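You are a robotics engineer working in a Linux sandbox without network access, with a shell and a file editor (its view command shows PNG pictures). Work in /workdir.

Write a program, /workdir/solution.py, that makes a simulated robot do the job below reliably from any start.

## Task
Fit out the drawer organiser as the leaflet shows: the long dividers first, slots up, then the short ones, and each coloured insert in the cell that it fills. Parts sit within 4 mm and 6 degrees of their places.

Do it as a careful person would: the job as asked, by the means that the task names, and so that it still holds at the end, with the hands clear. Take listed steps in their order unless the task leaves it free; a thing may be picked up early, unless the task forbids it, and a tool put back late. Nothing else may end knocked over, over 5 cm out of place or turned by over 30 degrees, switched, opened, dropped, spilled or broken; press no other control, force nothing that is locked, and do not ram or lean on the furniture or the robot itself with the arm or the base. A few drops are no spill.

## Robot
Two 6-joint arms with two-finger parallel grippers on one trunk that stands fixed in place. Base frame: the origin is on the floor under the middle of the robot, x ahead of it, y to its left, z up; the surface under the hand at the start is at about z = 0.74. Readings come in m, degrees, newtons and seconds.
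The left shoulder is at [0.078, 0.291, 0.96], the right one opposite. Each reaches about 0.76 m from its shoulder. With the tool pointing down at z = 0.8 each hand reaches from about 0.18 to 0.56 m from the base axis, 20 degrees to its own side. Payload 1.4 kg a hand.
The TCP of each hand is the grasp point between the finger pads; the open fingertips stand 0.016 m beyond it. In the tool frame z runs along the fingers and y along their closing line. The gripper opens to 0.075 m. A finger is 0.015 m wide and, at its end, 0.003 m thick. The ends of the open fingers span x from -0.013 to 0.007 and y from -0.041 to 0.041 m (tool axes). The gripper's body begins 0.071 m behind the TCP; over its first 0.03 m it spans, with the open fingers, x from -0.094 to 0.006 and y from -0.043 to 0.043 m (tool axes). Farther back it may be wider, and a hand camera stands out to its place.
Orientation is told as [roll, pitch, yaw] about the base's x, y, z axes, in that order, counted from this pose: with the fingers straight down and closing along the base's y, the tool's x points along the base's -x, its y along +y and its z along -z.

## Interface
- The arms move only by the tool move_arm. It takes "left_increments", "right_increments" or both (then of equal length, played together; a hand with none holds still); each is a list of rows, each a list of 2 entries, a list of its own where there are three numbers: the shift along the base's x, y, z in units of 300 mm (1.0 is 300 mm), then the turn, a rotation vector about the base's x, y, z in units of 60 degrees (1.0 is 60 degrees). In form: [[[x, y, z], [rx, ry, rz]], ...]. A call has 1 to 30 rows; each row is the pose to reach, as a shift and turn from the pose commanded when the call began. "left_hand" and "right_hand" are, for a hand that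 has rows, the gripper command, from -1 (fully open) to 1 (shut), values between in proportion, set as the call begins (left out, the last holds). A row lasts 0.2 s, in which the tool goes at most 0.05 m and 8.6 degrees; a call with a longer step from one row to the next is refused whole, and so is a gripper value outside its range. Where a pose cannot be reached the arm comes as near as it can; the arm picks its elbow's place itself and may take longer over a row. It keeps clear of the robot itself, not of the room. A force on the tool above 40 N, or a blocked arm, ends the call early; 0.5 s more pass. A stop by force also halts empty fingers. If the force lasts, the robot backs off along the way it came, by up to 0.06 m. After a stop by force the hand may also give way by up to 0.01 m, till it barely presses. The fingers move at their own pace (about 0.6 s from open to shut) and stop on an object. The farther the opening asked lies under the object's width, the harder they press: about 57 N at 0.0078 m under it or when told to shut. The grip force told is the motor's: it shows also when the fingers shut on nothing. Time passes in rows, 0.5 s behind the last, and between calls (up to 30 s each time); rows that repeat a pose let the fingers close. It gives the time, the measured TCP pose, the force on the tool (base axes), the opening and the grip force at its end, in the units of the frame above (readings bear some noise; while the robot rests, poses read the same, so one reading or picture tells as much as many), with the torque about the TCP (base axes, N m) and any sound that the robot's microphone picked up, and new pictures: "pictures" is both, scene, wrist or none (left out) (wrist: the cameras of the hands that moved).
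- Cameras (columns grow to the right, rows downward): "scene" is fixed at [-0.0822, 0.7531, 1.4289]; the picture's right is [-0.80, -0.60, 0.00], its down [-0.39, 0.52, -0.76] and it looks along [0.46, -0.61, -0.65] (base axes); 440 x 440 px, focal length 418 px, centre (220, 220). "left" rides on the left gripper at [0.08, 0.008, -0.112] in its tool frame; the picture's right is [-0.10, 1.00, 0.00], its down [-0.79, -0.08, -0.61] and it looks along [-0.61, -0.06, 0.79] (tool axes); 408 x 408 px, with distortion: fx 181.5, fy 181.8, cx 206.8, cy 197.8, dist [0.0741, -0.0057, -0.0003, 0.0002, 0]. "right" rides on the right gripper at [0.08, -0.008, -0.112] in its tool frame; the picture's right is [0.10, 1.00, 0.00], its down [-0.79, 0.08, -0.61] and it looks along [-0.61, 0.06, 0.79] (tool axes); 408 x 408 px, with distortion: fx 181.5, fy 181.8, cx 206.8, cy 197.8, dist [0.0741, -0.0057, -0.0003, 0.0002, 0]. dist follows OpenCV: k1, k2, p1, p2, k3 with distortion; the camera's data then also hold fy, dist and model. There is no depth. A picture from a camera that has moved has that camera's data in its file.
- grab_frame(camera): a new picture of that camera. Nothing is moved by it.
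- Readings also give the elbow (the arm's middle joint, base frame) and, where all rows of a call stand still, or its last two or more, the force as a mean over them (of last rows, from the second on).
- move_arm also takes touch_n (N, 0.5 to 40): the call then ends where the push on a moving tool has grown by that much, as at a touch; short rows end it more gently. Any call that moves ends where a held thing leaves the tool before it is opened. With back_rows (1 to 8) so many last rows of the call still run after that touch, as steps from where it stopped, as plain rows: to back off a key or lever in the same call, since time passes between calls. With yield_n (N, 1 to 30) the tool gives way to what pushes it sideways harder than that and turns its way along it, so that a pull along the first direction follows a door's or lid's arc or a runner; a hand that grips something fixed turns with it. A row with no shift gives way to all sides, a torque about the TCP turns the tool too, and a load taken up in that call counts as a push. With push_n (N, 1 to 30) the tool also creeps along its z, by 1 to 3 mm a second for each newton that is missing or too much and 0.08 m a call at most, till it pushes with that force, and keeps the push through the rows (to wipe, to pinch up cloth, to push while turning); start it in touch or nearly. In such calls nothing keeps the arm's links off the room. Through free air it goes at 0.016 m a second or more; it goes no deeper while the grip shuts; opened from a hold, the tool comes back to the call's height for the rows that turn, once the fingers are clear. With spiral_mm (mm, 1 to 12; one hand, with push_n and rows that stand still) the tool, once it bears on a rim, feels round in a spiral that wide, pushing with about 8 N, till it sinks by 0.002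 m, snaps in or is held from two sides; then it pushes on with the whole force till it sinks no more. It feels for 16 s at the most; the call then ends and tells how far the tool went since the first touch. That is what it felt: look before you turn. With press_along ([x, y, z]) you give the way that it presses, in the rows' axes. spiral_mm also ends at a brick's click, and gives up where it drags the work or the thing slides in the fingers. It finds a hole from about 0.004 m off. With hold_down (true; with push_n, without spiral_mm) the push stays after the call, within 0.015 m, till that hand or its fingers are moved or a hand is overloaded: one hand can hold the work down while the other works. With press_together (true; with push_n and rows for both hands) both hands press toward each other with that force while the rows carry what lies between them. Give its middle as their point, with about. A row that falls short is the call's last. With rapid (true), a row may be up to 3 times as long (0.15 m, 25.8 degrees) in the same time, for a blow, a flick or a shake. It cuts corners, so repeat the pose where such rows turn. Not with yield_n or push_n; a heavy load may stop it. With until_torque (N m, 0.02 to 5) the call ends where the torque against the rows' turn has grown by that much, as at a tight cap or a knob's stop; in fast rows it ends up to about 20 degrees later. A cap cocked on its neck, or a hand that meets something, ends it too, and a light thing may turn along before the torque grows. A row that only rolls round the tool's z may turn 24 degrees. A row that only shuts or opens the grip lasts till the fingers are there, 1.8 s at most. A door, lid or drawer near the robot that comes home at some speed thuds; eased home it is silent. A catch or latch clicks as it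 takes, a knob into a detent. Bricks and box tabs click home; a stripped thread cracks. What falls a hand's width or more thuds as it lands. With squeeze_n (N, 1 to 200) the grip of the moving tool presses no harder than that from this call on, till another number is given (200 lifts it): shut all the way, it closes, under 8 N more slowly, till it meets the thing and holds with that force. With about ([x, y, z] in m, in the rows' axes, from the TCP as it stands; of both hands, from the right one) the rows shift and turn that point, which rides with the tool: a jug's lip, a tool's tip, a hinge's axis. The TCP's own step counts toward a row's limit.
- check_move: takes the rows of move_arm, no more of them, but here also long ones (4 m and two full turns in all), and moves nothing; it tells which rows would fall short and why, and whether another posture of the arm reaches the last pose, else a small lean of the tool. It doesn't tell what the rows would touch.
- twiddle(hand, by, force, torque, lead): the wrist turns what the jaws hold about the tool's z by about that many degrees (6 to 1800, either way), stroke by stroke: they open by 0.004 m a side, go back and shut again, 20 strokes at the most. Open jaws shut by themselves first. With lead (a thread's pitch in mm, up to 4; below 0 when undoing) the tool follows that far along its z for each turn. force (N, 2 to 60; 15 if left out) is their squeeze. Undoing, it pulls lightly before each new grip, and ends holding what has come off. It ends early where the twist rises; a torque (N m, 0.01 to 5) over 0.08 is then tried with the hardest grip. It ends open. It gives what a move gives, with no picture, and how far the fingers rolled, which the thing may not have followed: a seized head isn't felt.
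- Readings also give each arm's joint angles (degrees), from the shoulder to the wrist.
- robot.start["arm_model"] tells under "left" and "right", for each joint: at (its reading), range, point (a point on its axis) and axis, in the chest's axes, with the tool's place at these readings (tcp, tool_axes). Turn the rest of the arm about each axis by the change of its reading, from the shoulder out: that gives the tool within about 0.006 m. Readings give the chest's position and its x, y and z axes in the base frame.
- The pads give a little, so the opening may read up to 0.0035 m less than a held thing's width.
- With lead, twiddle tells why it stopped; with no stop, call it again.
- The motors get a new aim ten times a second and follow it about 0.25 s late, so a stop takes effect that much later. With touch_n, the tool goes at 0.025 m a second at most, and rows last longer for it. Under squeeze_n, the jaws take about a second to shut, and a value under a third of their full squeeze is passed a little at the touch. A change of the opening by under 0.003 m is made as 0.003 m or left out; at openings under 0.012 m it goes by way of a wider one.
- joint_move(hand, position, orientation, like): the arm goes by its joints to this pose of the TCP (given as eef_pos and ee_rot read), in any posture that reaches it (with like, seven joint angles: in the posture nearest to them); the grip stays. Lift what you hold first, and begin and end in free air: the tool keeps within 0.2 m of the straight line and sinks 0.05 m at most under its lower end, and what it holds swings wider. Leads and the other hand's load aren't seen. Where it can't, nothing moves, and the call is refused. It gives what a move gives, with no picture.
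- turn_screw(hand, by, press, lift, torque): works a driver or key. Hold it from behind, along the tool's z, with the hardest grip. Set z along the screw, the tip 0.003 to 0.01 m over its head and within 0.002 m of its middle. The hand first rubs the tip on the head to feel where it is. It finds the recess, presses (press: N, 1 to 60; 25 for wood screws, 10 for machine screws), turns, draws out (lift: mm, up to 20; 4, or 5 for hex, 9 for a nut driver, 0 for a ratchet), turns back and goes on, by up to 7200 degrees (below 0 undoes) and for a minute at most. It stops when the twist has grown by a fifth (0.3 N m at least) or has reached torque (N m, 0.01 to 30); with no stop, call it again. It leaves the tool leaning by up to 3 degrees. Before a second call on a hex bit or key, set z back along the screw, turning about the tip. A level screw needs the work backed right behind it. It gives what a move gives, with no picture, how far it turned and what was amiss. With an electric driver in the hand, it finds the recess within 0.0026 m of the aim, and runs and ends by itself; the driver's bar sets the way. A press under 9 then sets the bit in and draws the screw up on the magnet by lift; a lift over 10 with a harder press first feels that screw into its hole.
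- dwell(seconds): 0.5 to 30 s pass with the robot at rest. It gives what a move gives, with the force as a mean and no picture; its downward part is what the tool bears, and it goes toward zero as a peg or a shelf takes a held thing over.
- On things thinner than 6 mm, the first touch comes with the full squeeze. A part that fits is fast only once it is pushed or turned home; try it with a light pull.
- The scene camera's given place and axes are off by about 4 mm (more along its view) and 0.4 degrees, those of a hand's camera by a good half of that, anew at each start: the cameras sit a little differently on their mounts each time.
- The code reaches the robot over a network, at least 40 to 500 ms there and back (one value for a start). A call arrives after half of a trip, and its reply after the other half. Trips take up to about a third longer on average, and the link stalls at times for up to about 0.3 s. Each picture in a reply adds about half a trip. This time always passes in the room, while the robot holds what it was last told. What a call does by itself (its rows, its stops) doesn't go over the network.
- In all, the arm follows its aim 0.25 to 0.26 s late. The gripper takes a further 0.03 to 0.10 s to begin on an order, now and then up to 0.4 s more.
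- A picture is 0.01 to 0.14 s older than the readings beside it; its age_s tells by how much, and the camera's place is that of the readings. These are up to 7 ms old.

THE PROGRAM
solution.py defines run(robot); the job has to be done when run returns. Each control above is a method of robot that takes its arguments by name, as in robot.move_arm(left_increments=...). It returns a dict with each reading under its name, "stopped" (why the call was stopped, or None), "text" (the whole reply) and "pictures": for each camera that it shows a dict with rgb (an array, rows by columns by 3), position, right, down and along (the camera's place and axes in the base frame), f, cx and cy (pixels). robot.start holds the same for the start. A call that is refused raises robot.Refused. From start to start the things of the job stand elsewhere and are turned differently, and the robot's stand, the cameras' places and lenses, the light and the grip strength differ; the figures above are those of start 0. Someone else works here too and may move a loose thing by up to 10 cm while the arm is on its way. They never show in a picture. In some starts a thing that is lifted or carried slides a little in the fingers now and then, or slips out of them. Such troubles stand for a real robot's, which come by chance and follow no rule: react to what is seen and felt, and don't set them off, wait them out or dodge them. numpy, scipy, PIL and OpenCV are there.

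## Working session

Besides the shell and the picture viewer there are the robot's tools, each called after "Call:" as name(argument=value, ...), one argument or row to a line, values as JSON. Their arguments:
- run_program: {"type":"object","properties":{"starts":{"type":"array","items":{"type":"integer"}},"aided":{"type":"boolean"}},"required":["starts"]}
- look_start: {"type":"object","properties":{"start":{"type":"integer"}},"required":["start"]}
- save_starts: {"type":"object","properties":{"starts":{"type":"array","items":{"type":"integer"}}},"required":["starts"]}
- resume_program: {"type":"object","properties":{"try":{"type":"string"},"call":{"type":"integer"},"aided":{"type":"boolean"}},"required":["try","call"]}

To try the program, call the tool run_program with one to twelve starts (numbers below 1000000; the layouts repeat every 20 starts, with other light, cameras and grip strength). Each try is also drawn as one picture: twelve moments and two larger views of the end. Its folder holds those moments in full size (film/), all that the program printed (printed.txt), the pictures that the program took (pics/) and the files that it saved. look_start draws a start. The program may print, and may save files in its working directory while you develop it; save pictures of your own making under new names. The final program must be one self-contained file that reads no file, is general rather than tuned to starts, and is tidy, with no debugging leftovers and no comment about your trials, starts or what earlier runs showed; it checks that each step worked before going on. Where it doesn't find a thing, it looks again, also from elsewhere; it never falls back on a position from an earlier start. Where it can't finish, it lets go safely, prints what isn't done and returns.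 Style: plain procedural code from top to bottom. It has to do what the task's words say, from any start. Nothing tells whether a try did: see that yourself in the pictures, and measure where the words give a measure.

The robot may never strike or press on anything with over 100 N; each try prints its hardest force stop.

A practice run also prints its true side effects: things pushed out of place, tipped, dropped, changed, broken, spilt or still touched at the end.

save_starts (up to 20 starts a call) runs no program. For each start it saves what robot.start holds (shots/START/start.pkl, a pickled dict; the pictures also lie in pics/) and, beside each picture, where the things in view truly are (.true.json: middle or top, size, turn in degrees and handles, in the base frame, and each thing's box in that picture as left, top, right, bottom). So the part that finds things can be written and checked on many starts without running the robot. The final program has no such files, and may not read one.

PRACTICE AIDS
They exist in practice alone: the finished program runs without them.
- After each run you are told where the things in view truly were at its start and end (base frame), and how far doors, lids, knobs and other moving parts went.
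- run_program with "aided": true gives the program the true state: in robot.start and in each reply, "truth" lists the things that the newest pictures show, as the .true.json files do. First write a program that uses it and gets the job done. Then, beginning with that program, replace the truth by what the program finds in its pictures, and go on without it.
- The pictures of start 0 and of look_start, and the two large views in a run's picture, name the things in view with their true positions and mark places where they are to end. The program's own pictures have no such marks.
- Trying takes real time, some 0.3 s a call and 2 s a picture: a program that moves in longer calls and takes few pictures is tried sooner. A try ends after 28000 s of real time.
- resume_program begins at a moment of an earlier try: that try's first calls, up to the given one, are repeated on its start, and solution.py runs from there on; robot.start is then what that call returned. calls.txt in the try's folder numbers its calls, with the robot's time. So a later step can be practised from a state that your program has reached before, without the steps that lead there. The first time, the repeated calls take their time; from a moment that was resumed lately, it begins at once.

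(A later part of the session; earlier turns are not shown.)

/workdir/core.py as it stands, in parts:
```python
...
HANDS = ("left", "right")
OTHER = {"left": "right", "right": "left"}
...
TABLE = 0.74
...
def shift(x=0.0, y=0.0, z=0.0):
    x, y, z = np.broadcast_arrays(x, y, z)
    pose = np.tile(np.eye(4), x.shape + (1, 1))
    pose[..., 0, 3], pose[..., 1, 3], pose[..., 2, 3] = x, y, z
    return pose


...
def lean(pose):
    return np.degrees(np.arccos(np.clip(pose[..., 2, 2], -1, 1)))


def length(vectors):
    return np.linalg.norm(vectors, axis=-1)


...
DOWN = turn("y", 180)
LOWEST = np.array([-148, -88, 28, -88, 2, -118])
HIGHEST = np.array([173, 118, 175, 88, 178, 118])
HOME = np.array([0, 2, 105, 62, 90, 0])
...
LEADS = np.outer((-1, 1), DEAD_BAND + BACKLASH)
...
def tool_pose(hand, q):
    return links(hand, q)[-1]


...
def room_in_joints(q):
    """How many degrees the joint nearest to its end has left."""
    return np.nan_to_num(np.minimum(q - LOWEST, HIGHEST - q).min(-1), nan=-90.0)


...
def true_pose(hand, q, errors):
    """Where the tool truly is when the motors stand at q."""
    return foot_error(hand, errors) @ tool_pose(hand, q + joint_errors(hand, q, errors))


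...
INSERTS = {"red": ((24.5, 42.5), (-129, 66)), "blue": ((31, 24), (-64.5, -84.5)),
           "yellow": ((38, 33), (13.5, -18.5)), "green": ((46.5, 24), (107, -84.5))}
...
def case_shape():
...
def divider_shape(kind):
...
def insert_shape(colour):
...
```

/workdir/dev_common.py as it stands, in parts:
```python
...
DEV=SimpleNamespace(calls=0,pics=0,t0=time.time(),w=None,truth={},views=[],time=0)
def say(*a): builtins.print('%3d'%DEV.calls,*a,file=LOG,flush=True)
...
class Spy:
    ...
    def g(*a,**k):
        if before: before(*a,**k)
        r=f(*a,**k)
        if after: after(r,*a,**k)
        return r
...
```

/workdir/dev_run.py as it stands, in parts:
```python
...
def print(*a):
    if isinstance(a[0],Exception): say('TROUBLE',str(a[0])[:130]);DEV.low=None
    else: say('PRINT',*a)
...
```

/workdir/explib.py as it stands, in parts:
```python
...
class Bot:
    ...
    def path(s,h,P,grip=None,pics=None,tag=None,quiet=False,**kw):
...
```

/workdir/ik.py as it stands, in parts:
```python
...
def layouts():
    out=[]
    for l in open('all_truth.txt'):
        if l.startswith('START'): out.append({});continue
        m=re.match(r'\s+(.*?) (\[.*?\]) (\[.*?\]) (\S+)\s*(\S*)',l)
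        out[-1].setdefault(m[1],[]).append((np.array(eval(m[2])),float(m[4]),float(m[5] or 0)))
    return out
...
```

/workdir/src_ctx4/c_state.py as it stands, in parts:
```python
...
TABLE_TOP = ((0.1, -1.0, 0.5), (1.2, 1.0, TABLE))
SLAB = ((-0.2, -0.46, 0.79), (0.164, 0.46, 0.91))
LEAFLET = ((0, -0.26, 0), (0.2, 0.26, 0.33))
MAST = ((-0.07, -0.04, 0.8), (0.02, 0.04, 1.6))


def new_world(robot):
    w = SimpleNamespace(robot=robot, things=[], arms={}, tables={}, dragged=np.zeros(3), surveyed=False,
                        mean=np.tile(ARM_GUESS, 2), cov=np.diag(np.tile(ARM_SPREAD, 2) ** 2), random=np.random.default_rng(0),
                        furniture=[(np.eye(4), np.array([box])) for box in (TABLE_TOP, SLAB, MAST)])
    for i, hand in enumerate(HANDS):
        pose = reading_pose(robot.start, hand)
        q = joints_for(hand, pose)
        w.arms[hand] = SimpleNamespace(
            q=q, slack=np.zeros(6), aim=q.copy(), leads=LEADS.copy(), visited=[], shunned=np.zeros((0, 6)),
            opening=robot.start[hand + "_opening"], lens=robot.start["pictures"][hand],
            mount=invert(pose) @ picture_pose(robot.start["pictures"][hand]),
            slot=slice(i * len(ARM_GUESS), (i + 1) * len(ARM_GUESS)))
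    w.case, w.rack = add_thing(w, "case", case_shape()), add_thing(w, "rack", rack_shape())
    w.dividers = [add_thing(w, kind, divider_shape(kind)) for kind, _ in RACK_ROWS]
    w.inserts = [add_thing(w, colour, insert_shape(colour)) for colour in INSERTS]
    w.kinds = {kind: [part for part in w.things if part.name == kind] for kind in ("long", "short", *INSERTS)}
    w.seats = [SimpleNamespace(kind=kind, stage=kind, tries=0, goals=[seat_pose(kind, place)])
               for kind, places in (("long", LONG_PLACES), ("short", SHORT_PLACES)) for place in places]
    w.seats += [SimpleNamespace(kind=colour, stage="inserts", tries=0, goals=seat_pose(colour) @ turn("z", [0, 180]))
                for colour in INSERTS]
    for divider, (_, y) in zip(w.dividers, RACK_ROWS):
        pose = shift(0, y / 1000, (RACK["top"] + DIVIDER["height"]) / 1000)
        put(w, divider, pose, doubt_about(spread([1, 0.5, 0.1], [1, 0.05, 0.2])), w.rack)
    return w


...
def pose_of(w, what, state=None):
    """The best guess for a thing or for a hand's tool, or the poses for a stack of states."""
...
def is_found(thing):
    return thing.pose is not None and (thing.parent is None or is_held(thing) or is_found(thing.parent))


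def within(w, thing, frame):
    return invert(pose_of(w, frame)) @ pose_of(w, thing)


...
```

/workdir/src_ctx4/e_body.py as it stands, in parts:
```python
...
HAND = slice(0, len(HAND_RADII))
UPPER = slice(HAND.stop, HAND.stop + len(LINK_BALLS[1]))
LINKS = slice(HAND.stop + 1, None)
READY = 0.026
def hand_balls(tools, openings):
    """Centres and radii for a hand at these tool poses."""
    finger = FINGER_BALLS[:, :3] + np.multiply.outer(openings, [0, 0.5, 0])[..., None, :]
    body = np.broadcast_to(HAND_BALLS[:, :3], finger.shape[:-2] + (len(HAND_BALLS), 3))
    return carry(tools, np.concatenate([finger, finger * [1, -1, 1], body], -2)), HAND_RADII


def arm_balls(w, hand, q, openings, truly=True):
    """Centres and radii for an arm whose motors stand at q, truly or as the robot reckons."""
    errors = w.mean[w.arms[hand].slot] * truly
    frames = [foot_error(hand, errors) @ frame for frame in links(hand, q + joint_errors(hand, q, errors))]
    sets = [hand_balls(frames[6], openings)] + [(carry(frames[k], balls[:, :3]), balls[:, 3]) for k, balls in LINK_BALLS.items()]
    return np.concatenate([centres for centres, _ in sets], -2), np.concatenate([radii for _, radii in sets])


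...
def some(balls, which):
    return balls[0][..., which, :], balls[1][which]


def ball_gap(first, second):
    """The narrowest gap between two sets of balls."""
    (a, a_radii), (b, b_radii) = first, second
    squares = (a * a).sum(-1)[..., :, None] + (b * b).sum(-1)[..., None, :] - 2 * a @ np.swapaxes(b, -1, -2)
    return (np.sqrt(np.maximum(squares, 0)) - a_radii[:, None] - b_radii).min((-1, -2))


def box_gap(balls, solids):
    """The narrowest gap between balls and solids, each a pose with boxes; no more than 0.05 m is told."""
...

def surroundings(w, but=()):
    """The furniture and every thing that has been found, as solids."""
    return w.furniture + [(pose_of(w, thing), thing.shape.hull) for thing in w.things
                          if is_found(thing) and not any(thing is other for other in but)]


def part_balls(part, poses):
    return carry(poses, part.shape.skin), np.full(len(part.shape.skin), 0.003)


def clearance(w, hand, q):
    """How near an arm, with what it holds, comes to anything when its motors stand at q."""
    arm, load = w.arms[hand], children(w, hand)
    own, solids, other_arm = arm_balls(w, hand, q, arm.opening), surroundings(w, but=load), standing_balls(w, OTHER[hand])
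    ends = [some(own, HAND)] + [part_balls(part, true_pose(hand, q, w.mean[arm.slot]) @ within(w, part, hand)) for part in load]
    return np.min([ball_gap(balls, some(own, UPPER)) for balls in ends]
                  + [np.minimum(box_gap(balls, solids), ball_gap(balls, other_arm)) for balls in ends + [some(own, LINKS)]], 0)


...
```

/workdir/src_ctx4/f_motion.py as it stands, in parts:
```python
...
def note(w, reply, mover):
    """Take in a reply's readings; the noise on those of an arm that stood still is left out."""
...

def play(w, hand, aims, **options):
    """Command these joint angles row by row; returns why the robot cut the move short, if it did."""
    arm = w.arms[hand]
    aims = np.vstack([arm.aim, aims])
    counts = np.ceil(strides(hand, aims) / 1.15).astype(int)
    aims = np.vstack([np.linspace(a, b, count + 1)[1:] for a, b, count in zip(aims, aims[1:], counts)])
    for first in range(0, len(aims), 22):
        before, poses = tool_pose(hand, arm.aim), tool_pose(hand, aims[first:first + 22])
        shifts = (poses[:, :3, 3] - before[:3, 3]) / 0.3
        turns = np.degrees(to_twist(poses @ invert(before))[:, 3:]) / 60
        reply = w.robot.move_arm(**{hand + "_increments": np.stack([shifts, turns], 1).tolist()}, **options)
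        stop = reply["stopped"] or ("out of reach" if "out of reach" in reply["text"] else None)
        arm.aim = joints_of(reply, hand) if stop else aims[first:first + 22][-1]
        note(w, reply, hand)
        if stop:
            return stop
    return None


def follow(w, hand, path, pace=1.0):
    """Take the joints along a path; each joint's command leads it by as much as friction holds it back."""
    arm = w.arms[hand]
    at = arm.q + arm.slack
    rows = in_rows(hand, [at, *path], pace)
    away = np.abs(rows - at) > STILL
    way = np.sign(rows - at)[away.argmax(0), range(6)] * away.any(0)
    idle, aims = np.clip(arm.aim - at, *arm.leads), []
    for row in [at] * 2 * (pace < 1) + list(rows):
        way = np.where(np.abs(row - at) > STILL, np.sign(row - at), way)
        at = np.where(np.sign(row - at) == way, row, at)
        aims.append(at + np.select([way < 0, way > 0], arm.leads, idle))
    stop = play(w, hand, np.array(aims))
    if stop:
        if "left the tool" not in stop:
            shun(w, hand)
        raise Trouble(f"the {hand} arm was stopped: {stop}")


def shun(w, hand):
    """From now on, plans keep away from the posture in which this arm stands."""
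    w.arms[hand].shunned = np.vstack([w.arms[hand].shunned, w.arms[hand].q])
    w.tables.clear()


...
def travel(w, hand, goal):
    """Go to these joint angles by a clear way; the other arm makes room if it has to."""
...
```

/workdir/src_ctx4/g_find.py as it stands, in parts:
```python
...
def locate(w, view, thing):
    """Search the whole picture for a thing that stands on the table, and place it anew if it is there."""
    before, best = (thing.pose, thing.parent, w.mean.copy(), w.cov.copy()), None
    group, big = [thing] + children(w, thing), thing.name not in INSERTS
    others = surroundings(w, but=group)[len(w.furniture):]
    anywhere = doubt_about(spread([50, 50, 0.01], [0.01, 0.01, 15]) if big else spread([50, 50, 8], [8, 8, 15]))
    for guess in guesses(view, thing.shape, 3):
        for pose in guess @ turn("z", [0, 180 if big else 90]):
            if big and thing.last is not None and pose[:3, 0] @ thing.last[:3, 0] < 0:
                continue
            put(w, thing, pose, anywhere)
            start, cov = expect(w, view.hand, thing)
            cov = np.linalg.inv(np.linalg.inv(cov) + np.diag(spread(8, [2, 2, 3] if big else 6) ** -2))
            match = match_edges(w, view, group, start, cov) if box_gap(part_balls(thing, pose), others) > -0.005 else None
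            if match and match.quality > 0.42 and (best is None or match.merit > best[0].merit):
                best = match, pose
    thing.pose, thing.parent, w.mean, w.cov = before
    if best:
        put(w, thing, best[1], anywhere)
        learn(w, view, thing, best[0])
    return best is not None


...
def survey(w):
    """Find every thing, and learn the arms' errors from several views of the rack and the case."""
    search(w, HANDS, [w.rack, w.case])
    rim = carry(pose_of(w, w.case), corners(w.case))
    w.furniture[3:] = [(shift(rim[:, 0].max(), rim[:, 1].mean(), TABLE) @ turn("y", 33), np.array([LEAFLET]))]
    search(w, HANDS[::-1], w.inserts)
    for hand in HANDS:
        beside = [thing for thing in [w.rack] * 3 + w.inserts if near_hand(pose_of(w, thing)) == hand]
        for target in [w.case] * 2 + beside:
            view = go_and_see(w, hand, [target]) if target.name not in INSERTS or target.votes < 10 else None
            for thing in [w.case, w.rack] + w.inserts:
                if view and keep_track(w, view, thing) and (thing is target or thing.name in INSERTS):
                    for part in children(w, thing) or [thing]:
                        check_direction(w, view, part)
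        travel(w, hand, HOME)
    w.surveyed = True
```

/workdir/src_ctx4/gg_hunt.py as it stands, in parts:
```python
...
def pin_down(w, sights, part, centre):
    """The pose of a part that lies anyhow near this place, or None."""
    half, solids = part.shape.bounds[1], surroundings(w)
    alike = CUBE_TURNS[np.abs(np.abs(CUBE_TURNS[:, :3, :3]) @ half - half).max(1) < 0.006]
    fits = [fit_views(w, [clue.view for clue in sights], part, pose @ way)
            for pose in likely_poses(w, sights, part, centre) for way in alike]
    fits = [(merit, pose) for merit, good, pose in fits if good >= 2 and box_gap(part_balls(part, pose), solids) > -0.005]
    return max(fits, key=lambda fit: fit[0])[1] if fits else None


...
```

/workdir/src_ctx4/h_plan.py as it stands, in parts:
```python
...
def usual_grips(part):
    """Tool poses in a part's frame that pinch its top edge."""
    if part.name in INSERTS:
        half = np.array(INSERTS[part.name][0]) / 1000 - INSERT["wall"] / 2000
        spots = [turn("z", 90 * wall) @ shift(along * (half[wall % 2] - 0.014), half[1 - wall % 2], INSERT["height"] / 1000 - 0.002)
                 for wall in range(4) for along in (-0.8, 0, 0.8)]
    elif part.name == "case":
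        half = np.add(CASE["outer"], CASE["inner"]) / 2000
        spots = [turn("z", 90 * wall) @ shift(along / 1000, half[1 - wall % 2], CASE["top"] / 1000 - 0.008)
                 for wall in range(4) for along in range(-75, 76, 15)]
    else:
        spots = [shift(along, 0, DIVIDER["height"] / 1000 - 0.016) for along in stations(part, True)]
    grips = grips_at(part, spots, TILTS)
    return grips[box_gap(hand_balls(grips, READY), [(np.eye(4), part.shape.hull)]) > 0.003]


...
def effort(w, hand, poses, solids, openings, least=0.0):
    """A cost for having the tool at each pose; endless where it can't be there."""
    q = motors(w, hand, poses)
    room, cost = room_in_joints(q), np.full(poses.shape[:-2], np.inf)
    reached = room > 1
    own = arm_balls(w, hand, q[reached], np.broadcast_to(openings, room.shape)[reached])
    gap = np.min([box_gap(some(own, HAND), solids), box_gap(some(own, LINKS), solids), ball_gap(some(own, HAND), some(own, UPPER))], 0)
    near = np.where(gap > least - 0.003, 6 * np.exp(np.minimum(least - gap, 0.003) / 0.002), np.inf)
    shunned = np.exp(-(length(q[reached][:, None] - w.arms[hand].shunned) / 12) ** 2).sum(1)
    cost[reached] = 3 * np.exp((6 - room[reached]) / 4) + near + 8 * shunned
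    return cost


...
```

```bash
cd /workdir && awk '$1>=200 && $1<=268' runs/019_start3/log.txt | grep -v "learn\|votes\|snap" | cut -c1-150 | head -75
```

```text
200   feet move -1.2 -2.0 64.2 | -1.3 -1.5 63.9 F [-0.3, 0.7, 1.4] lead [-0.2  0.8  0.2 -1.  -0.4 -0. ]
202   feet seen r -0.9 -2.7 63.4 | -0.9 -1.9 63.3
202   feet seen l -0.3 -2.7 63.3 | -0.3 -1.6 63.9
203   feet move -1.8 2.5 59.4 | -1.8 3.6 59.0 F [-1.7, -2.8, 0.8] lead [ 0.2  0.8 -0.6 -0.8  0.   0.5]
204   feet move 0.5 -0.1 54.2 | 0.6 -1.0 53.9 F [0.0, 0.9, 2.1] lead [-0.1  0.7  0.4 -0.9  0.8 -0.3]
206   feet seen r 0.7 -0.7 54.1 | 0.7 -1.5 53.9
206   feet seen l 1.2 -1.0 54.7 | 1.2 -0.8 54.5
207   feet move 1.1 0.4 45.6 | 1.1 1.3 48.3 F [-3.6, -0.4, 6.9] lead [-0.5  1.7  0.6 -1.7  0.  -0.2]
209   feet seen r 0.6 0.4 43.7 | 0.6 0.3 48.2
209   feet seen l 0.6 0.8 45.2 | 0.6 -0.3 49.9
210   feet move -2.0 -2.1 74.4 | -2.0 -2.5 76.8 F [-2.9, -2.3, 0.3] lead [-0.  -1.  -1.   0.6  0.1  0. ]
211   feet move -1.4 0.1 68.6 | -1.4 0.4 68.8 F [-2.6, -1.7, 0.9] lead [-0.4  0.5 -0.8 -0.5 -0.7 -0. ]
212   feet move -0.5 -0.2 64.3 | -0.5 -0.2 63.9 F [0.0, 1.1, 2.3] lead [-0.3  0.6  0.5 -1.1 -0.7  0. ]
214   feet seen r -0.0 -1.2 62.7 | -0.0 -0.6 63.0
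214   feet seen l 0.4 -1.1 64.1 | 0.4 -1.0 64.3
215   feet move -0.4 0.4 59.8 | -0.4 0.3 59.5 F [-0.5, 0.6, 2.4] lead [-0.2  0.7  0.5 -1.  -0.4  0.5]
216   feet move -0.9 -2.2 54.0 | -0.9 -2.4 53.0 F [0.8, 0.2, 2.7] lead [-0.   0.8  0.2 -1.   0.9 -0.2]
218   feet seen r 0.0 -2.9 52.3 | 0.1 -3.3 52.7
218   feet seen l 0.6 -2.7 53.7 | 0.6 -2.9 53.3
219   feet move 0.4 -3.4 76.1 | 0.4 -3.9 74.6 F [1.2, 1.6, 0.5] lead [ 0.  -1.3 -0.4  0.3  0.6 -0.1]
221   feet seen l 0.8 -3.3 75.2 | 0.8 -3.5 73.6
222   feet move 0.1 -0.6 70.0 | 0.2 -0.9 68.9 F [0.3, -1.2, 1.6] lead [ 0.4  0.4  0.5 -1.1  1.   0.6]
223   feet move -1.1 1.4 64.8 | -1.1 1.5 64.1 F [0.3, -1.1, 1.7] lead [ 0.2  0.5  0.7 -1.5  0.9  0.3]
225   feet seen r -1.0 0.8 64.0 | -1.0 0.5 63.4
225   feet seen l -0.6 0.8 63.8 | -0.6 0.4 63.3
226   feet move -0.8 -0.3 58.9 | -0.8 1.2 59.1 F [-0.7, 1.7, 1.6] lead [-0.2  0.7  0.3 -0.9 -0.3  0. ]
227   feet move 1.7 -0.8 54.9 | 1.8 -4.1 55.5 F [0.6, -0.1, 2.5] lead [ 0.1  0.8  0.3 -1.1  0.7  0.2]
229   feet seen r 2.0 -0.9 54.8 | 2.0 -4.1 55.4
229   feet seen l 1.9 -0.9 54.8 | 2.0 -4.1 55.3
230   feet move -0.0 -1.8 74.4 | 0.0 -4.7 73.6 F [1.6, 0.2, 0.1] lead [ 0.  -1.1 -1.   0.7  0.7  0.2]
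231   feet move -1.2 -0.0 68.8 | -1.2 0.3 68.3 F [1.1, 0.2, 0.5] lead [ 0.2  0.5  0.  -0.7 -0.4 -0.1]
232   feet move -0.6 0.4 64.6 | -0.6 1.0 64.1 F [-0.6, -0.1, 1.0] lead [ 0.2  0.7  0.2 -1.1 -0.3 -0. ]
234   feet seen r 0.2 0.3 64.4 | 0.2 0.8 64.1
234   feet seen l -0.3 0.4 64.4 | -0.3 0.7 63.6
235   feet move -0.0 0.2 58.3 | -0.0 0.4 59.5 F [-2.4, -1.9, 2.8] lead [ 0.1  0.7  0.  -0.5  0.6 -0. ]
236   feet move -0.5 -0.3 54.1 | -0.5 -0.1 53.9 F [-0.7, -0.8, 3.1] lead [-0.2  0.8 -0.  -0.7 -0.3  0. ]
238   feet seen r 0.5 -0.6 54.1 | 0.5 -0.5 54.2
238   feet seen l 1.6 -0.9 54.1 | 1.6 -0.7 54.2
239   feet move 1.4 -0.1 45.8 | 1.4 0.2 47.1 F [-4.8, -2.2, 6.9] lead [-0.3  1.7  0.2 -1.5 -0.3 -0. ]
241   feet seen r 1.3 0.3 45.5 | 1.3 0.4 48.2
241   feet seen l 1.9 0.3 45.3 | 1.9 0.0 49.2
242   feet move 0.9 -0.4 75.1 | 0.9 -0.9 77.1 F [-0.9, 0.1, -0.4] lead [-0.1 -1.1 -0.8  0.5 -0.2 -0.1]
244   feet seen l 0.8 -0.2 75.1 | 0.8 -0.8 77.1
245   feet move 2.3 2.5 71.3 | 2.3 2.3 72.4 F [-1.0, -0.3, 1.1] lead [-0.2  0.5 -0.2 -0.5 -0.3 -0.1]
246   feet move 0.1 0.9 65.5 | 0.1 1.2 66.0 F [-0.3, 0.2, 2.2] lead [-0.2  0.9  0.  -0.6 -0.2 -0.1]
248   feet seen r -0.2 0.5 65.7 | -0.2 1.1 65.7
248   feet seen l -0.1 1.8 66.6 | -0.1 1.3 66.4
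249   feet move 1.5 0.9 58.9 | 1.5 0.3 58.1 F [-1.0, -1.9, 2.3] lead [-0.1  0.3  0.6 -1.   0.8 -0.1]
250   feet move -1.2 0.1 53.9 | -1.3 0.4 53.5 F [2.5, 3.0, 0.7] lead [ 0.1  0.6  0.2 -0.9  0.6 -0.1]
252   feet seen r -1.4 -2.3 52.4 | -1.4 -2.0 53.6
252   feet seen l -1.2 -2.1 53.1 | -1.3 -1.3 52.5
253   feet move -0.4 -0.6 46.5 | -0.5 1.2 47.3 F [-0.5, -0.4, 5.6] lead [ 0.1  1.4  0.7 -1.8  0.5 -0. ]
255   feet seen r -1.1 -1.7 50.1 | -1.2 0.4 45.0
255   feet seen l -0.6 -1.8 50.8 | -0.8 1.2 43.8
256   feet move -1.9 -2.4 83.7 | -2.2 1.0 75.3 F [1.4, -0.5, 0.2] lead [ 0.2 -0.9 -0.7  0.3  0.6  0.1]
257   feet move 0.8 1.1 71.3 | 0.8 1.4 71.1 F [0.7, 0.9, 2.3] lead [ 0.1  0.3  0.7 -1.1  0.7  0.5]
258   feet move -0.8 0.1 63.4 | -0.8 0.2 63.3 F [0.2, -0.3, 2.5] lead [ 0.1  0.4  0.4 -1.   0.6  0.3]
260   feet seen r -1.2 -0.3 62.9 | -1.1 -1.0 62.9
260   feet seen l -0.5 -0.2 62.7 | -0.5 -1.2 63.3
261   feet move 0.0 -0.6 58.8 | 0.0 -1.2 58.6 F [-2.0, -0.1, 2.3] lead [-0.1  0.5  0.3 -0.9 -0.3 -0.1]
262   feet move -0.0 0.3 55.6 | 0.0 0.1 55.5 F [-0.7, -0.9, 2.2] lead [ 0.2  0.7  0.4 -1.2  0.8 -0.1]
264   feet seen r 0.4 -0.3 55.5 | 0.4 -0.5 55.6
264   feet seen l 0.4 -0.3 55.6 | 0.4 -0.6 55.5
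265   feet move 1.5 0.7 45.6 | 1.5 -0.1 48.2 F [-2.2, -0.7, 5.7] lead [ 0.1  1.5  0.6 -1.7  0.2 -0.1]
267   feet seen r 1.4 0.8 45.9 | 1.4 0.4 48.7
267   feet seen l 1.4 0.8 45.9 | 1.4 0.4 48.7
268   feet move 0.4 0.2 75.7 | 0.4 -0.4 76.5 F [0.0, 0.1, 0.9] lead [ 0.1 -1.2 -0.4  0.1  0.1 -0.1]
268 TROUBLE the short part does not go in
```

```bash
cd /workdir && python3 - <<'E'
import re
def sub(f,a,b,n=1):
    s=open(f).read();assert s.count(a)>=1,(f,a);assert n==0 or s.count(a)==n,(f,a,s.count(a));open(f,'w').write(s.replace(a,b))

# --- leaflet / trunk
sub('src/c_state.py','''MAST = ((-0.07, -0.04, 0.8), (0.02, 0.04, 1.6))
''','''MAST = ((-0.07, -0.04, 0.8), (0.02, 0.04, 1.6))
TRUNK = [(np.eye(4), np.array([box])) for box in (SLAB, MAST)]
''')
sub('src/c_state.py','furniture=[(np.eye(4), np.array([box])) for box in (TABLE_TOP, SLAB, MAST)])','furniture=[(np.eye(4), np.array([TABLE_TOP]))] + TRUNK)')
sub('src/g_find.py','shift(rim[:, 0].max(), rim[:, 1].mean(), TABLE)','shift(max(rim[:, 0].max() + 0.01, 0.57), rim[:, 1].mean(), TABLE)')
sub('src/g_find.py','others = surroundings(w, but=group)[len(w.furniture):]','others = things_about(w, but=group)')
sub('src/gg_hunt.py','half, solids = part.shape.bounds[1], surroundings(w)','half, solids = part.shape.bounds[1], w.furniture[:1] + things_about(w)')
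sub('src/e_body.py','''def surroundings(w, but=()):
    """The furniture and every thing that has been found, as solids."""
    return w.furniture + [(pose_of(w, thing), thing.shape.hull) for thing in w.things
                          if is_found(thing) and not any(thing is other for other in but)]
''','''def arm_gap(balls, solids):
    """How near an arm comes to these solids or to itself."""
    return np.min([box_gap(some(balls, HAND), solids), box_gap(some(balls, LINKS), solids),
                   ball_gap(some(balls, HAND), some(balls, UPPER))], 0)


def things_about(w, but=()):
    """Every thing that has been found, as a solid."""
    return [(pose_of(w, thing), thing.shape.hull) for thing in w.things
            if is_found(thing) and not any(thing is other for other in but)]


def surroundings(w, but=()):
    return w.furniture + things_about(w, but)
''')
sub('src/e_body.py','''    ends = [some(own, HAND)] + [part_balls(part, true_pose(hand, q, w.mean[arm.slot]) @ within(w, part, hand)) for part in load]
    return np.min([ball_gap(balls, some(own, UPPER)) for balls in ends]
                  + [np.minimum(box_gap(balls, solids), ball_gap(balls, other_arm)) for balls in ends + [some(own, LINKS)]], 0)
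''','''    gaps = [arm_gap(own, solids), ball_gap(own, other_arm), arm_gap(arm_balls(w, hand, q, arm.opening, truly=False), TRUNK)]
    for part in load:
        balls = part_balls(part, true_pose(hand, q, w.mean[arm.slot]) @ within(w, part, hand))
        gaps += [box_gap(balls, solids), ball_gap(balls, other_arm), ball_gap(balls, some(own, UPPER))]
    return np.min(gaps, 0)
''')
sub('src/h_plan.py','''    reached = room > 1
    own = arm_balls(w, hand, q[reached], np.broadcast_to(openings, room.shape)[reached])
    gap = np.min([box_gap(some(own, HAND), solids), box_gap(some(own, LINKS), solids), ball_gap(some(own, HAND), some(own, UPPER))], 0)
''','''    reached = room > 2
    q, openings = q[reached], np.broadcast_to(openings, room.shape)[reached]
    gap = np.minimum(arm_gap(arm_balls(w, hand, q, openings), solids), arm_gap(arm_balls(w, hand, q, openings, truly=False), TRUNK))
''')
sub('src/h_plan.py','length(q[reached][:, None] - w.arms[hand].shunned)','length(q[:, None] - w.arms[hand].shunned)')
sub('src/h_plan.py','''    return grips[box_gap(hand_balls(grips, READY), [(np.eye(4), part.shape.hull)]) > 0.003]
''','''    on_the_way = grips @ shift(z=-np.arange(0, 0.04, 0.005))[:, None]
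    return grips[box_gap(hand_balls(on_the_way, np.full(on_the_way.shape[:2], READY)), [(np.eye(4), part.shape.hull)]).min(0) > 0.0045]
''')

# --- moves are checked first
sub('src/f_motion.py','''    aims = np.vstack([arm.aim, aims])
    counts''','''    aims = np.vstack([arm.aim, np.clip(aims, LOWEST + 0.7, HIGHEST - 0.7)])
    counts''')
sub('src/f_motion.py','''        reply = w.robot.move_arm(**{hand + "_increments": np.stack([shifts, turns], 1).tolist()}, **options)
''','''        rows = {hand + "_increments": np.stack([shifts, turns], 1).tolist()}
        if is_tight(w, hand, aims[first:first + 22]) and "fall short" in w.robot.check_move(**rows)["text"]:
            return "out of reach"
        reply = w.robot.move_arm(**rows, **options)
''')
sub('src/f_motion.py','''def play(w, hand, aims, **options):''','''def is_tight(w, hand, aims):
    """Whether the robot may find these joint angles too near their ends, its trunk or the other arm."""
    other = w.arms[OTHER[hand]]
    own, other_arm = arm_balls(w, hand, aims, READY, truly=False), arm_balls(w, OTHER[hand], other.aim, READY, truly=False)
    return room_in_joints(aims).min() < 3 or min(arm_gap(own, TRUNK).min(), ball_gap(own, other_arm).min()) < 0.015


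def play(w, hand, aims, **options):''')
sub('src/f_motion.py','''            shun(w, hand)
        raise''','''            shun(w, hand, path[-1])
        raise''')
sub('src/f_motion.py','''def shun(w, hand):
    """From now on, plans keep away from the posture in which this arm stands."""
    w.arms[hand].shunned = np.vstack([w.arms[hand].shunned, w.arms[hand].q])
''','''def shun(w, hand, q):
    """From now on, plans keep away from this posture."""
    w.arms[hand].shunned = np.vstack([w.arms[hand].shunned, q])
''')
sub('src/i_work.py','shun(w, hand)','shun(w, hand, w.arms[hand].q)',0)
s=open('src/f_motion.py').read()
s=s.rstrip('\n')+'''


def go_home(w, hand):
    """Moves count from the last command, which a stop leaves in doubt: a move by the joints sets it anew."""
    travel(w, hand, HOME)
    pose, arm = tool_pose(hand, HOME), w.arms[hand]
    reply = w.robot.joint_move(hand=hand, position=pose[:3, 3].tolist(), like=np.insert(HOME, 2, 0).tolist(),
                               orientation=Rotation.from_matrix((pose @ DOWN)[:3, :3]).as_euler("xyz", degrees=True).tolist())
    arm.aim, arm.leads = HOME.astype(float), LEADS.copy()
    note(w, reply, hand)


'''
open('src/f_motion.py','w').write(s)
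E
cat > dev_x.py <<'E'

def run(robot):
    try:
        w=new_world(robot)
        def stats(tag):
            for h in HANDS:
                d=[]
                for k in range(6):
                    for sg in (1,-1):
                        follow(w,h,[HOME+sg*np.array([5,5,-5,5,5,5])*(1+.2*k)*(-1)**np.array([0,k,k//2,k,k//3,0])],pace=.5);d.append(w.arms[h].aim-w.arms[h].q)
                say(tag,h,'bias',np.mean(d,0),'band',np.mean(np.abs(d-np.mean(d,0)),0))
        for h in HANDS: travel(w,h,HOME)
        stats('before')
        for h in HANDS:
            go_home(w,h);say(h,'after joint_move',w.arms[h].q-HOME,DEV.reply['text'][-200:].replace('\n',' / '))
        stats('after')
        t0=time.time()
        for k in range(5): r=w.robot.check_move(left_increments=[[[0,0,.01*j],[0,0,0]] for j in range(10)])
        say('check',(time.time()-t0)/5,r['text'])
    except Exception: say(traceback.format_exc(limit=-5))
E
python3 build.py dev_common.py dev_x.py && python3 - <<'E'
from core import *
w=None
for c in INSERTS:
    p=SimpleNamespace(name=c,shape=insert_shape(c));g=usual_grips(p);print(c,len(g),sorted(set(np.round(lean(g@DOWN)).astype(int))))
for k in ('long','short'): print(len(usual_grips(SimpleNamespace(name=k,shape=divider_shape(k)))))
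print(len(usual_grips(SimpleNamespace(name='case',shape=case_shape()))))
E
```

```text
red 72 [np.int64(0), np.int64(14), np.int64(24), np.int64(26), np.int64(32), np.int64(40), np.int64(48)]
blue 60 [np.int64(0), np.int64(14), np.int64(24), np.int64(32), np.int64(40), np.int64(48)]
yellow 104 [np.int64(0), np.int64(14), np.int64(24), np.int64(26), np.int64(32), np.int64(40), np.int64(48)]
green 76 [np.int64(0), np.int64(14), np.int64(24), np.int64(26), np.int64(32), np.int64(40), np.int64(48)]
188
184
0
```

Call:
run_program(
  starts=[1,3],
  aided=true,
)

```text
start 1: the program ran to its end; ended at 158 s after 61 calls; force stops 0; side effects: none; picture: runs/021_start1/film.png
truly, at the start (base frame, m): bamboo case middle [0.466, -0.138, 0.769], turned -94.0 degrees; long divider middle [0.428, 0.293, 0.774], turned -5.0 degrees; long divider middle [0.423, 0.245, 0.774], turned 175.0 degrees; short divider middle [0.419, 0.198, 0.774], turned -5.0 degrees; short divider middle [0.415, 0.15, 0.774], turned -5.0 degrees; short divider middle [0.411, 0.102, 0.774], turned 175.0 degrees; red insert middle [0.376, -0.394, 0.783], turned 109.0 degrees; yellow insert middle [0.553, -0.573, 0.783], turned 104.0 degrees; green insert middle [0.417, -0.522, 0.783], turned -68.0 degrees; blue insert middle [0.488, -0.384, 0.783], turned -75.0 degrees; divider board middle [0.419, 0.198, 0.752], turned -95.0 degrees; bin board middle [0.444, -0.481, 0.744], turned -81.0 degrees
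truly, at the end (base frame, m): bamboo case middle [0.466, -0.138, 0.769], turned -94.0 degrees; long divider middle [0.428, 0.293, 0.774], turned -5.0 degrees; long divider middle [0.423, 0.245, 0.774], turned 175.0 degrees; short divider middle [0.419, 0.198, 0.774], turned -5.0 degrees; short divider middle [0.415, 0.15, 0.774], turned -5.0 degrees; short divider middle [0.411, 0.102, 0.774], turned 175.0 degrees; red insert middle [0.376, -0.394, 0.783], turned 109.0 degrees; yellow insert middle [0.553, -0.573, 0.783], turned 104.0 degrees; green insert middle [0.417, -0.522, 0.783], turned -68.0 degrees; blue insert middle [0.488, -0.384, 0.783], turned -75.0 degrees; bin board middle [0.444, -0.481, 0.744], turned -81.0 degrees; divider board middle [0.419, 0.198, 0.752], turned -95.0 degrees

start 3: the program ran to its end; ended at 159 s after 62 calls; force stops 0; side effects: none; picture: runs/021_start3/film.png
truly, at the start (base frame, m): bamboo case middle [0.414, -0.024, 0.769], turned -92.0 degrees; long divider middle [0.399, 0.408, 0.774], turned 7.0 degrees; long divider middle [0.405, 0.361, 0.774], turned -173.0 degrees; short divider middle [0.41, 0.313, 0.774], turned 7.0 degrees; short divider middle [0.416, 0.265, 0.774], turned 7.0 degrees; short divider middle [0.421, 0.218, 0.774], turned -173.0 degrees; red insert middle [0.407, -0.355, 0.783], turned -172.0 degrees; yellow insert middle [0.538, -0.363, 0.783], turned 46.0 degrees; green insert middle [0.288, -0.454, 0.778], turned -56.0 degrees; blue insert middle [0.512, -0.259, 0.783], turned -17.0 degrees; bin board middle [0.444, -0.374, 0.744], turned -80.0 degrees; divider board middle [0.41, 0.313, 0.752], turned -83.0 degrees
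truly, at the end (base frame, m): bamboo case middle [0.414, -0.024, 0.769], turned -92.0 degrees; long divider middle [0.399, 0.408, 0.774], turned 7.0 degrees; long divider middle [0.405, 0.361, 0.774], turned -173.0 degrees; short divider middle [0.41, 0.313, 0.774], turned 7.0 degrees; short divider middle [0.416, 0.265, 0.774], turned 7.0 degrees; short divider middle [0.421, 0.218, 0.774], turned -173.0 degrees; red insert middle [0.407, -0.355, 0.783], turned -172.0 degrees; yellow insert middle [0.538, -0.363, 0.783], turned 46.0 degrees; green insert middle [0.288, -0.454, 0.778], turned -56.0 degrees; blue insert middle [0.512, -0.259, 0.783], turned -17.0 degrees; divider board middle [0.41, 0.313, 0.752], turned -83.0 degrees; bin board middle [0.444, -0.374, 0.744], turned -80.0 degrees
```

```bash
cd /workdir && cat runs/021_start*/log.txt | cut -c1-400; grep -i "side effects\|truly" runs/019_start*/printed.txt | head -0; python3 - <<'E'
from ik import layouts
L=layouts()
for s in range(20): print(s,[ (k,[round(x,2) for x in L[s][k][0][0][:2]],L[s][k][0][1]) for k in ('bamboo case','divider board','bin board') if k in L[s]])
E
```

```text
 14 before left bias [-0.01 -0.05 -0.1  -0.02  0.    0.05] band [0.33 0.59 0.58 0.69 0.54 0.47]
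 27 before right bias [-0.01 -0.07 -0.09 -0.03 -0.02 -0.02] band [0.26 0.61 0.59 0.48 0.6  0.3 ]
 29 left after joint_move [-0.18 -0.22  0.07 -0.05  0.15 -0.27] ht_joint angles: [-10.0, 12.2, 0.0, 115.1, 72.0, 99.9, -10.2] / right_elbow: [0.1351, -0.3132, 1.2178] / chest position: [0.0002, 0.0, 0.96] / chest axes: [[1.0, 0.0, 0.0], [0.0, 1.0, 0.0], [0.0, 0.0, 1.0]]
 31 right after joint_move [-0.21  0.36  0.04  0.2   0.21 -0.5 ]  / right_joint angles: [-0.2, 2.3, 0.0, 105.1, 62.1, 90.2, -0.5] / right_elbow: [0.091, -0.2999, 1.2239] / chest position: [0.0002, 0.0, 0.96] / chest axes: [[1.0, 0.0, 0.0], [0.0, 1.0, 0.0], [0.0, 0.0, 1.0]]
 44 after left bias [-0.01 -0.03 -0.05  0.03  0.01 -0.01] band [0.26 0.57 0.58 0.63 0.59 0.47]
 56 after right bias [-0.03 -0.03 -0.1   0.04 -0.02  0.04] band [0.3  0.66 0.65 0.52 0.64 0.4 ]
 57   TEXT None every row is in reach
 58   TEXT None every row is in reach
 59   TEXT None every row is in reach
 60   TEXT None every row is in reach
 61   TEXT None every row is in reach
 61 check 0.1659456729888916 every row is in reach
 15 before left bias [-0.01 -0.01 -0.08  0.05  0.   -0.02] band [0.2  0.44 0.59 0.47 0.47 0.37]
 28 before right bias [-0.06 -0.09 -0.   -0.05 -0.02 -0.01] band [0.24 0.54 0.48 0.61 0.58 0.35]
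 30 left after joint_move [-0.11  0.01  0.24  0.15  0.06 -0.21] ight_joint angles: [-10.0, 12.3, 0.0, 115.1, 71.9, 99.9, -10.2] / right_elbow: [0.1349, -0.313, 1.218] / chest position: [0.0, -0.0, 0.9601] / chest axes: [[1.0, 0.0, 0.0], [0.0, 1.0, 0.0], [0.0, 0.0, 1.0]]
 32 right after joint_move [-0.01  0.13 -0.16  0.13  0.42  0.09]  0.1 / right_joint angles: [0.0, 2.1, 0.0, 104.8, 62.1, 90.4, 0.1] / right_elbow: [0.09, -0.2999, 1.224] / chest position: [0.0, -0.0, 0.9601] / chest axes: [[1.0, 0.0, 0.0], [0.0, 1.0, 0.0], [0.0, 0.0, 1.0]]
 44 after left bias [-0.01 -0.03 -0.02 -0.01  0.03 -0.05] band [0.28 0.49 0.58 0.52 0.47 0.39]
 57 after right bias [ 0.04 -0.1   0.05 -0.02  0.07  0.07] band [0.21 0.43 0.36 0.46 0.62 0.31]
 58   TEXT None every row is in reach
 59   TEXT None every row is in reach
 60   TEXT None every row is in reach
 61   TEXT None every row is in reach
 62   TEXT None every row is in reach
 62 check 0.16013989448547364 every row is in reach
0 [('bamboo case', [np.float64(0.38), np.float64(0.05)], -89.0), ('divider board', [np.float64(0.42), np.float64(0.4)], -99.0), ('bin board', [np.float64(0.42), np.float64(-0.25)], -92.0)]
1 [('bamboo case', [np.float64(0.47), np.float64(-0.14)], -94.0), ('divider board', [np.float64(0.42), np.float64(0.2)], -95.0), ('bin board', [np.float64(0.44), np.float64(-0.48)], -81.0)]
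2 [('bamboo case', [np.float64(0.57), np.float64(-0.17)], 0.0), ('divider board', [np.float64(0.54), np.float64(0.22)], -87.0)]
3 [('bamboo case', [np.float64(0.41), np.float64(-0.02)], -92.0), ('divider board', [np.float64(0.41), np.float64(0.31)], -83.0), ('bin board', [np.float64(0.44), np.float64(-0.37)], -80.0)]
4 [('bamboo case', [np.float64(0.4), np.float64(0.07)], -5.0), ('divider board', [np.float64(0.4), np.float64(0.4)], -90.0), ('bin board', [np.float64(0.4), np.float64(-0.27)], -83.0)]
5 [('bamboo case', [np.float64(0.43), np.float64(-0.04)], 85.0), ('divider board', [np.float64(0.42), np.float64(0.31)], -83.0), ('bin board', [np.float64(0.42), np.float64(-0.35)], -93.0)]
6 [('bamboo case', [np.float64(0.52), np.float64(0.04)], -174.0), ('divider board', [np.float64(0.52), np.float64(0.34)], -85.0), ('bin board', [np.float64(0.56), np.float64(-0.29)], -76.0)]
7 [('bamboo case', [np.float64(0.46), np.float64(-0.05)], -172.0), ('divider board', [np.float64(0.48), np.float64(0.29)], -94.0), ('bin board', [np.float64(0.47), np.float64(-0.36)], -104.0)]
8 [('bamboo case', [np.float64(0.52), np.float64(-0.09)], -94.0), ('divider board', [np.float64(0.44), np.float64(0.23)], -88.0), ('bin board', [np.float64(0.46), np.float64(-0.43)], -85.0)]
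9 [('bamboo case', [np.float64(0.4), np.float64(0.01)], 11.0), ('divider board', [np.float64(0.41), np.float64(0.34)], -107.0), ('bin board', [np.float64(0.44), np.float64(-0.34)], -97.0)]
10 [('bamboo case', [np.float64(0.56), np.float64(-0.17)], -4.0), ('divider board', [np.float64(0.55), np.float64(0.22)], -98.0)]
11 [('bamboo case', [np.float64(0.4), np.float64(-0.1)], -178.0), ('divider board', [np.float64(0.43), np.float64(0.24)], -92.0), ('bin board', [np.float64(0.41), np.float64(-0.42)], -107.0)]
12 [('bamboo case', [np.float64(0.5), np.float64(-0.04)], -93.0), ('divider board', [np.float64(0.48), np.float64(0.29)], -91.0), ('bin board', [np.float64(0.44), np.float64(-0.38)], -87.0)]
13 [('bamboo case', [np.float64(0.48), np.float64(-0.02)], -87.0), ('divider board', [np.float64(0.42), np.float64(0.31)], -92.0), ('bin board', [np.float64(0.43), np.float64(-0.35)], -94.0)]
14 [('bamboo case', [np.float64(0.53), np.float64(0.07)], -92.0), ('divider board', [np.float64(0.48), np.float64(0.41)], -90.0), ('bin board', [np.float64(0.5), np.float64(-0.24)], -96.0)]
15 [('bamboo case', [np.float64(0.51), np.float64(-0.03)], -82.0), ('divider board', [np.float64(0.53), np.float64(0.3)], -89.0), ('bin board', [np.float64(0.5), np.float64(-0.37)], -102.0)]
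16 [('bamboo case', [np.float64(0.45), np.float64(-0.12)], -88.0), ('divider board', [np.float64(0.45), np.float64(0.21)], -92.0), ('bin board', [np.float64(0.47), np.float64(-0.45)], -100.0)]
17 [('bamboo case', [np.float64(0.57), np.float64(0.08)], -91.0), ('divider board', [np.float64(0.51), np.float64(0.41)], -87.0), ('bin board', [np.float64(0.5), np.float64(-0.24)], -80.0)]
18 [('bamboo case', [np.float64(0.43), np.float64(0.03)], -90.0), ('divider board', [np.float64(0.42), np.float64(0.36)], -93.0), ('bin board', [np.float64(0.38), np.float64(-0.31)], -93.0)]
19 [('bamboo case', [np.float64(0.5), np.float64(-0.04)], 81.0), ('divider board', [np.float64(0.46), np.float64(0.31)], -84.0), ('bin board', [np.float64(0.46), np.float64(-0.37)], -94.0)]
```

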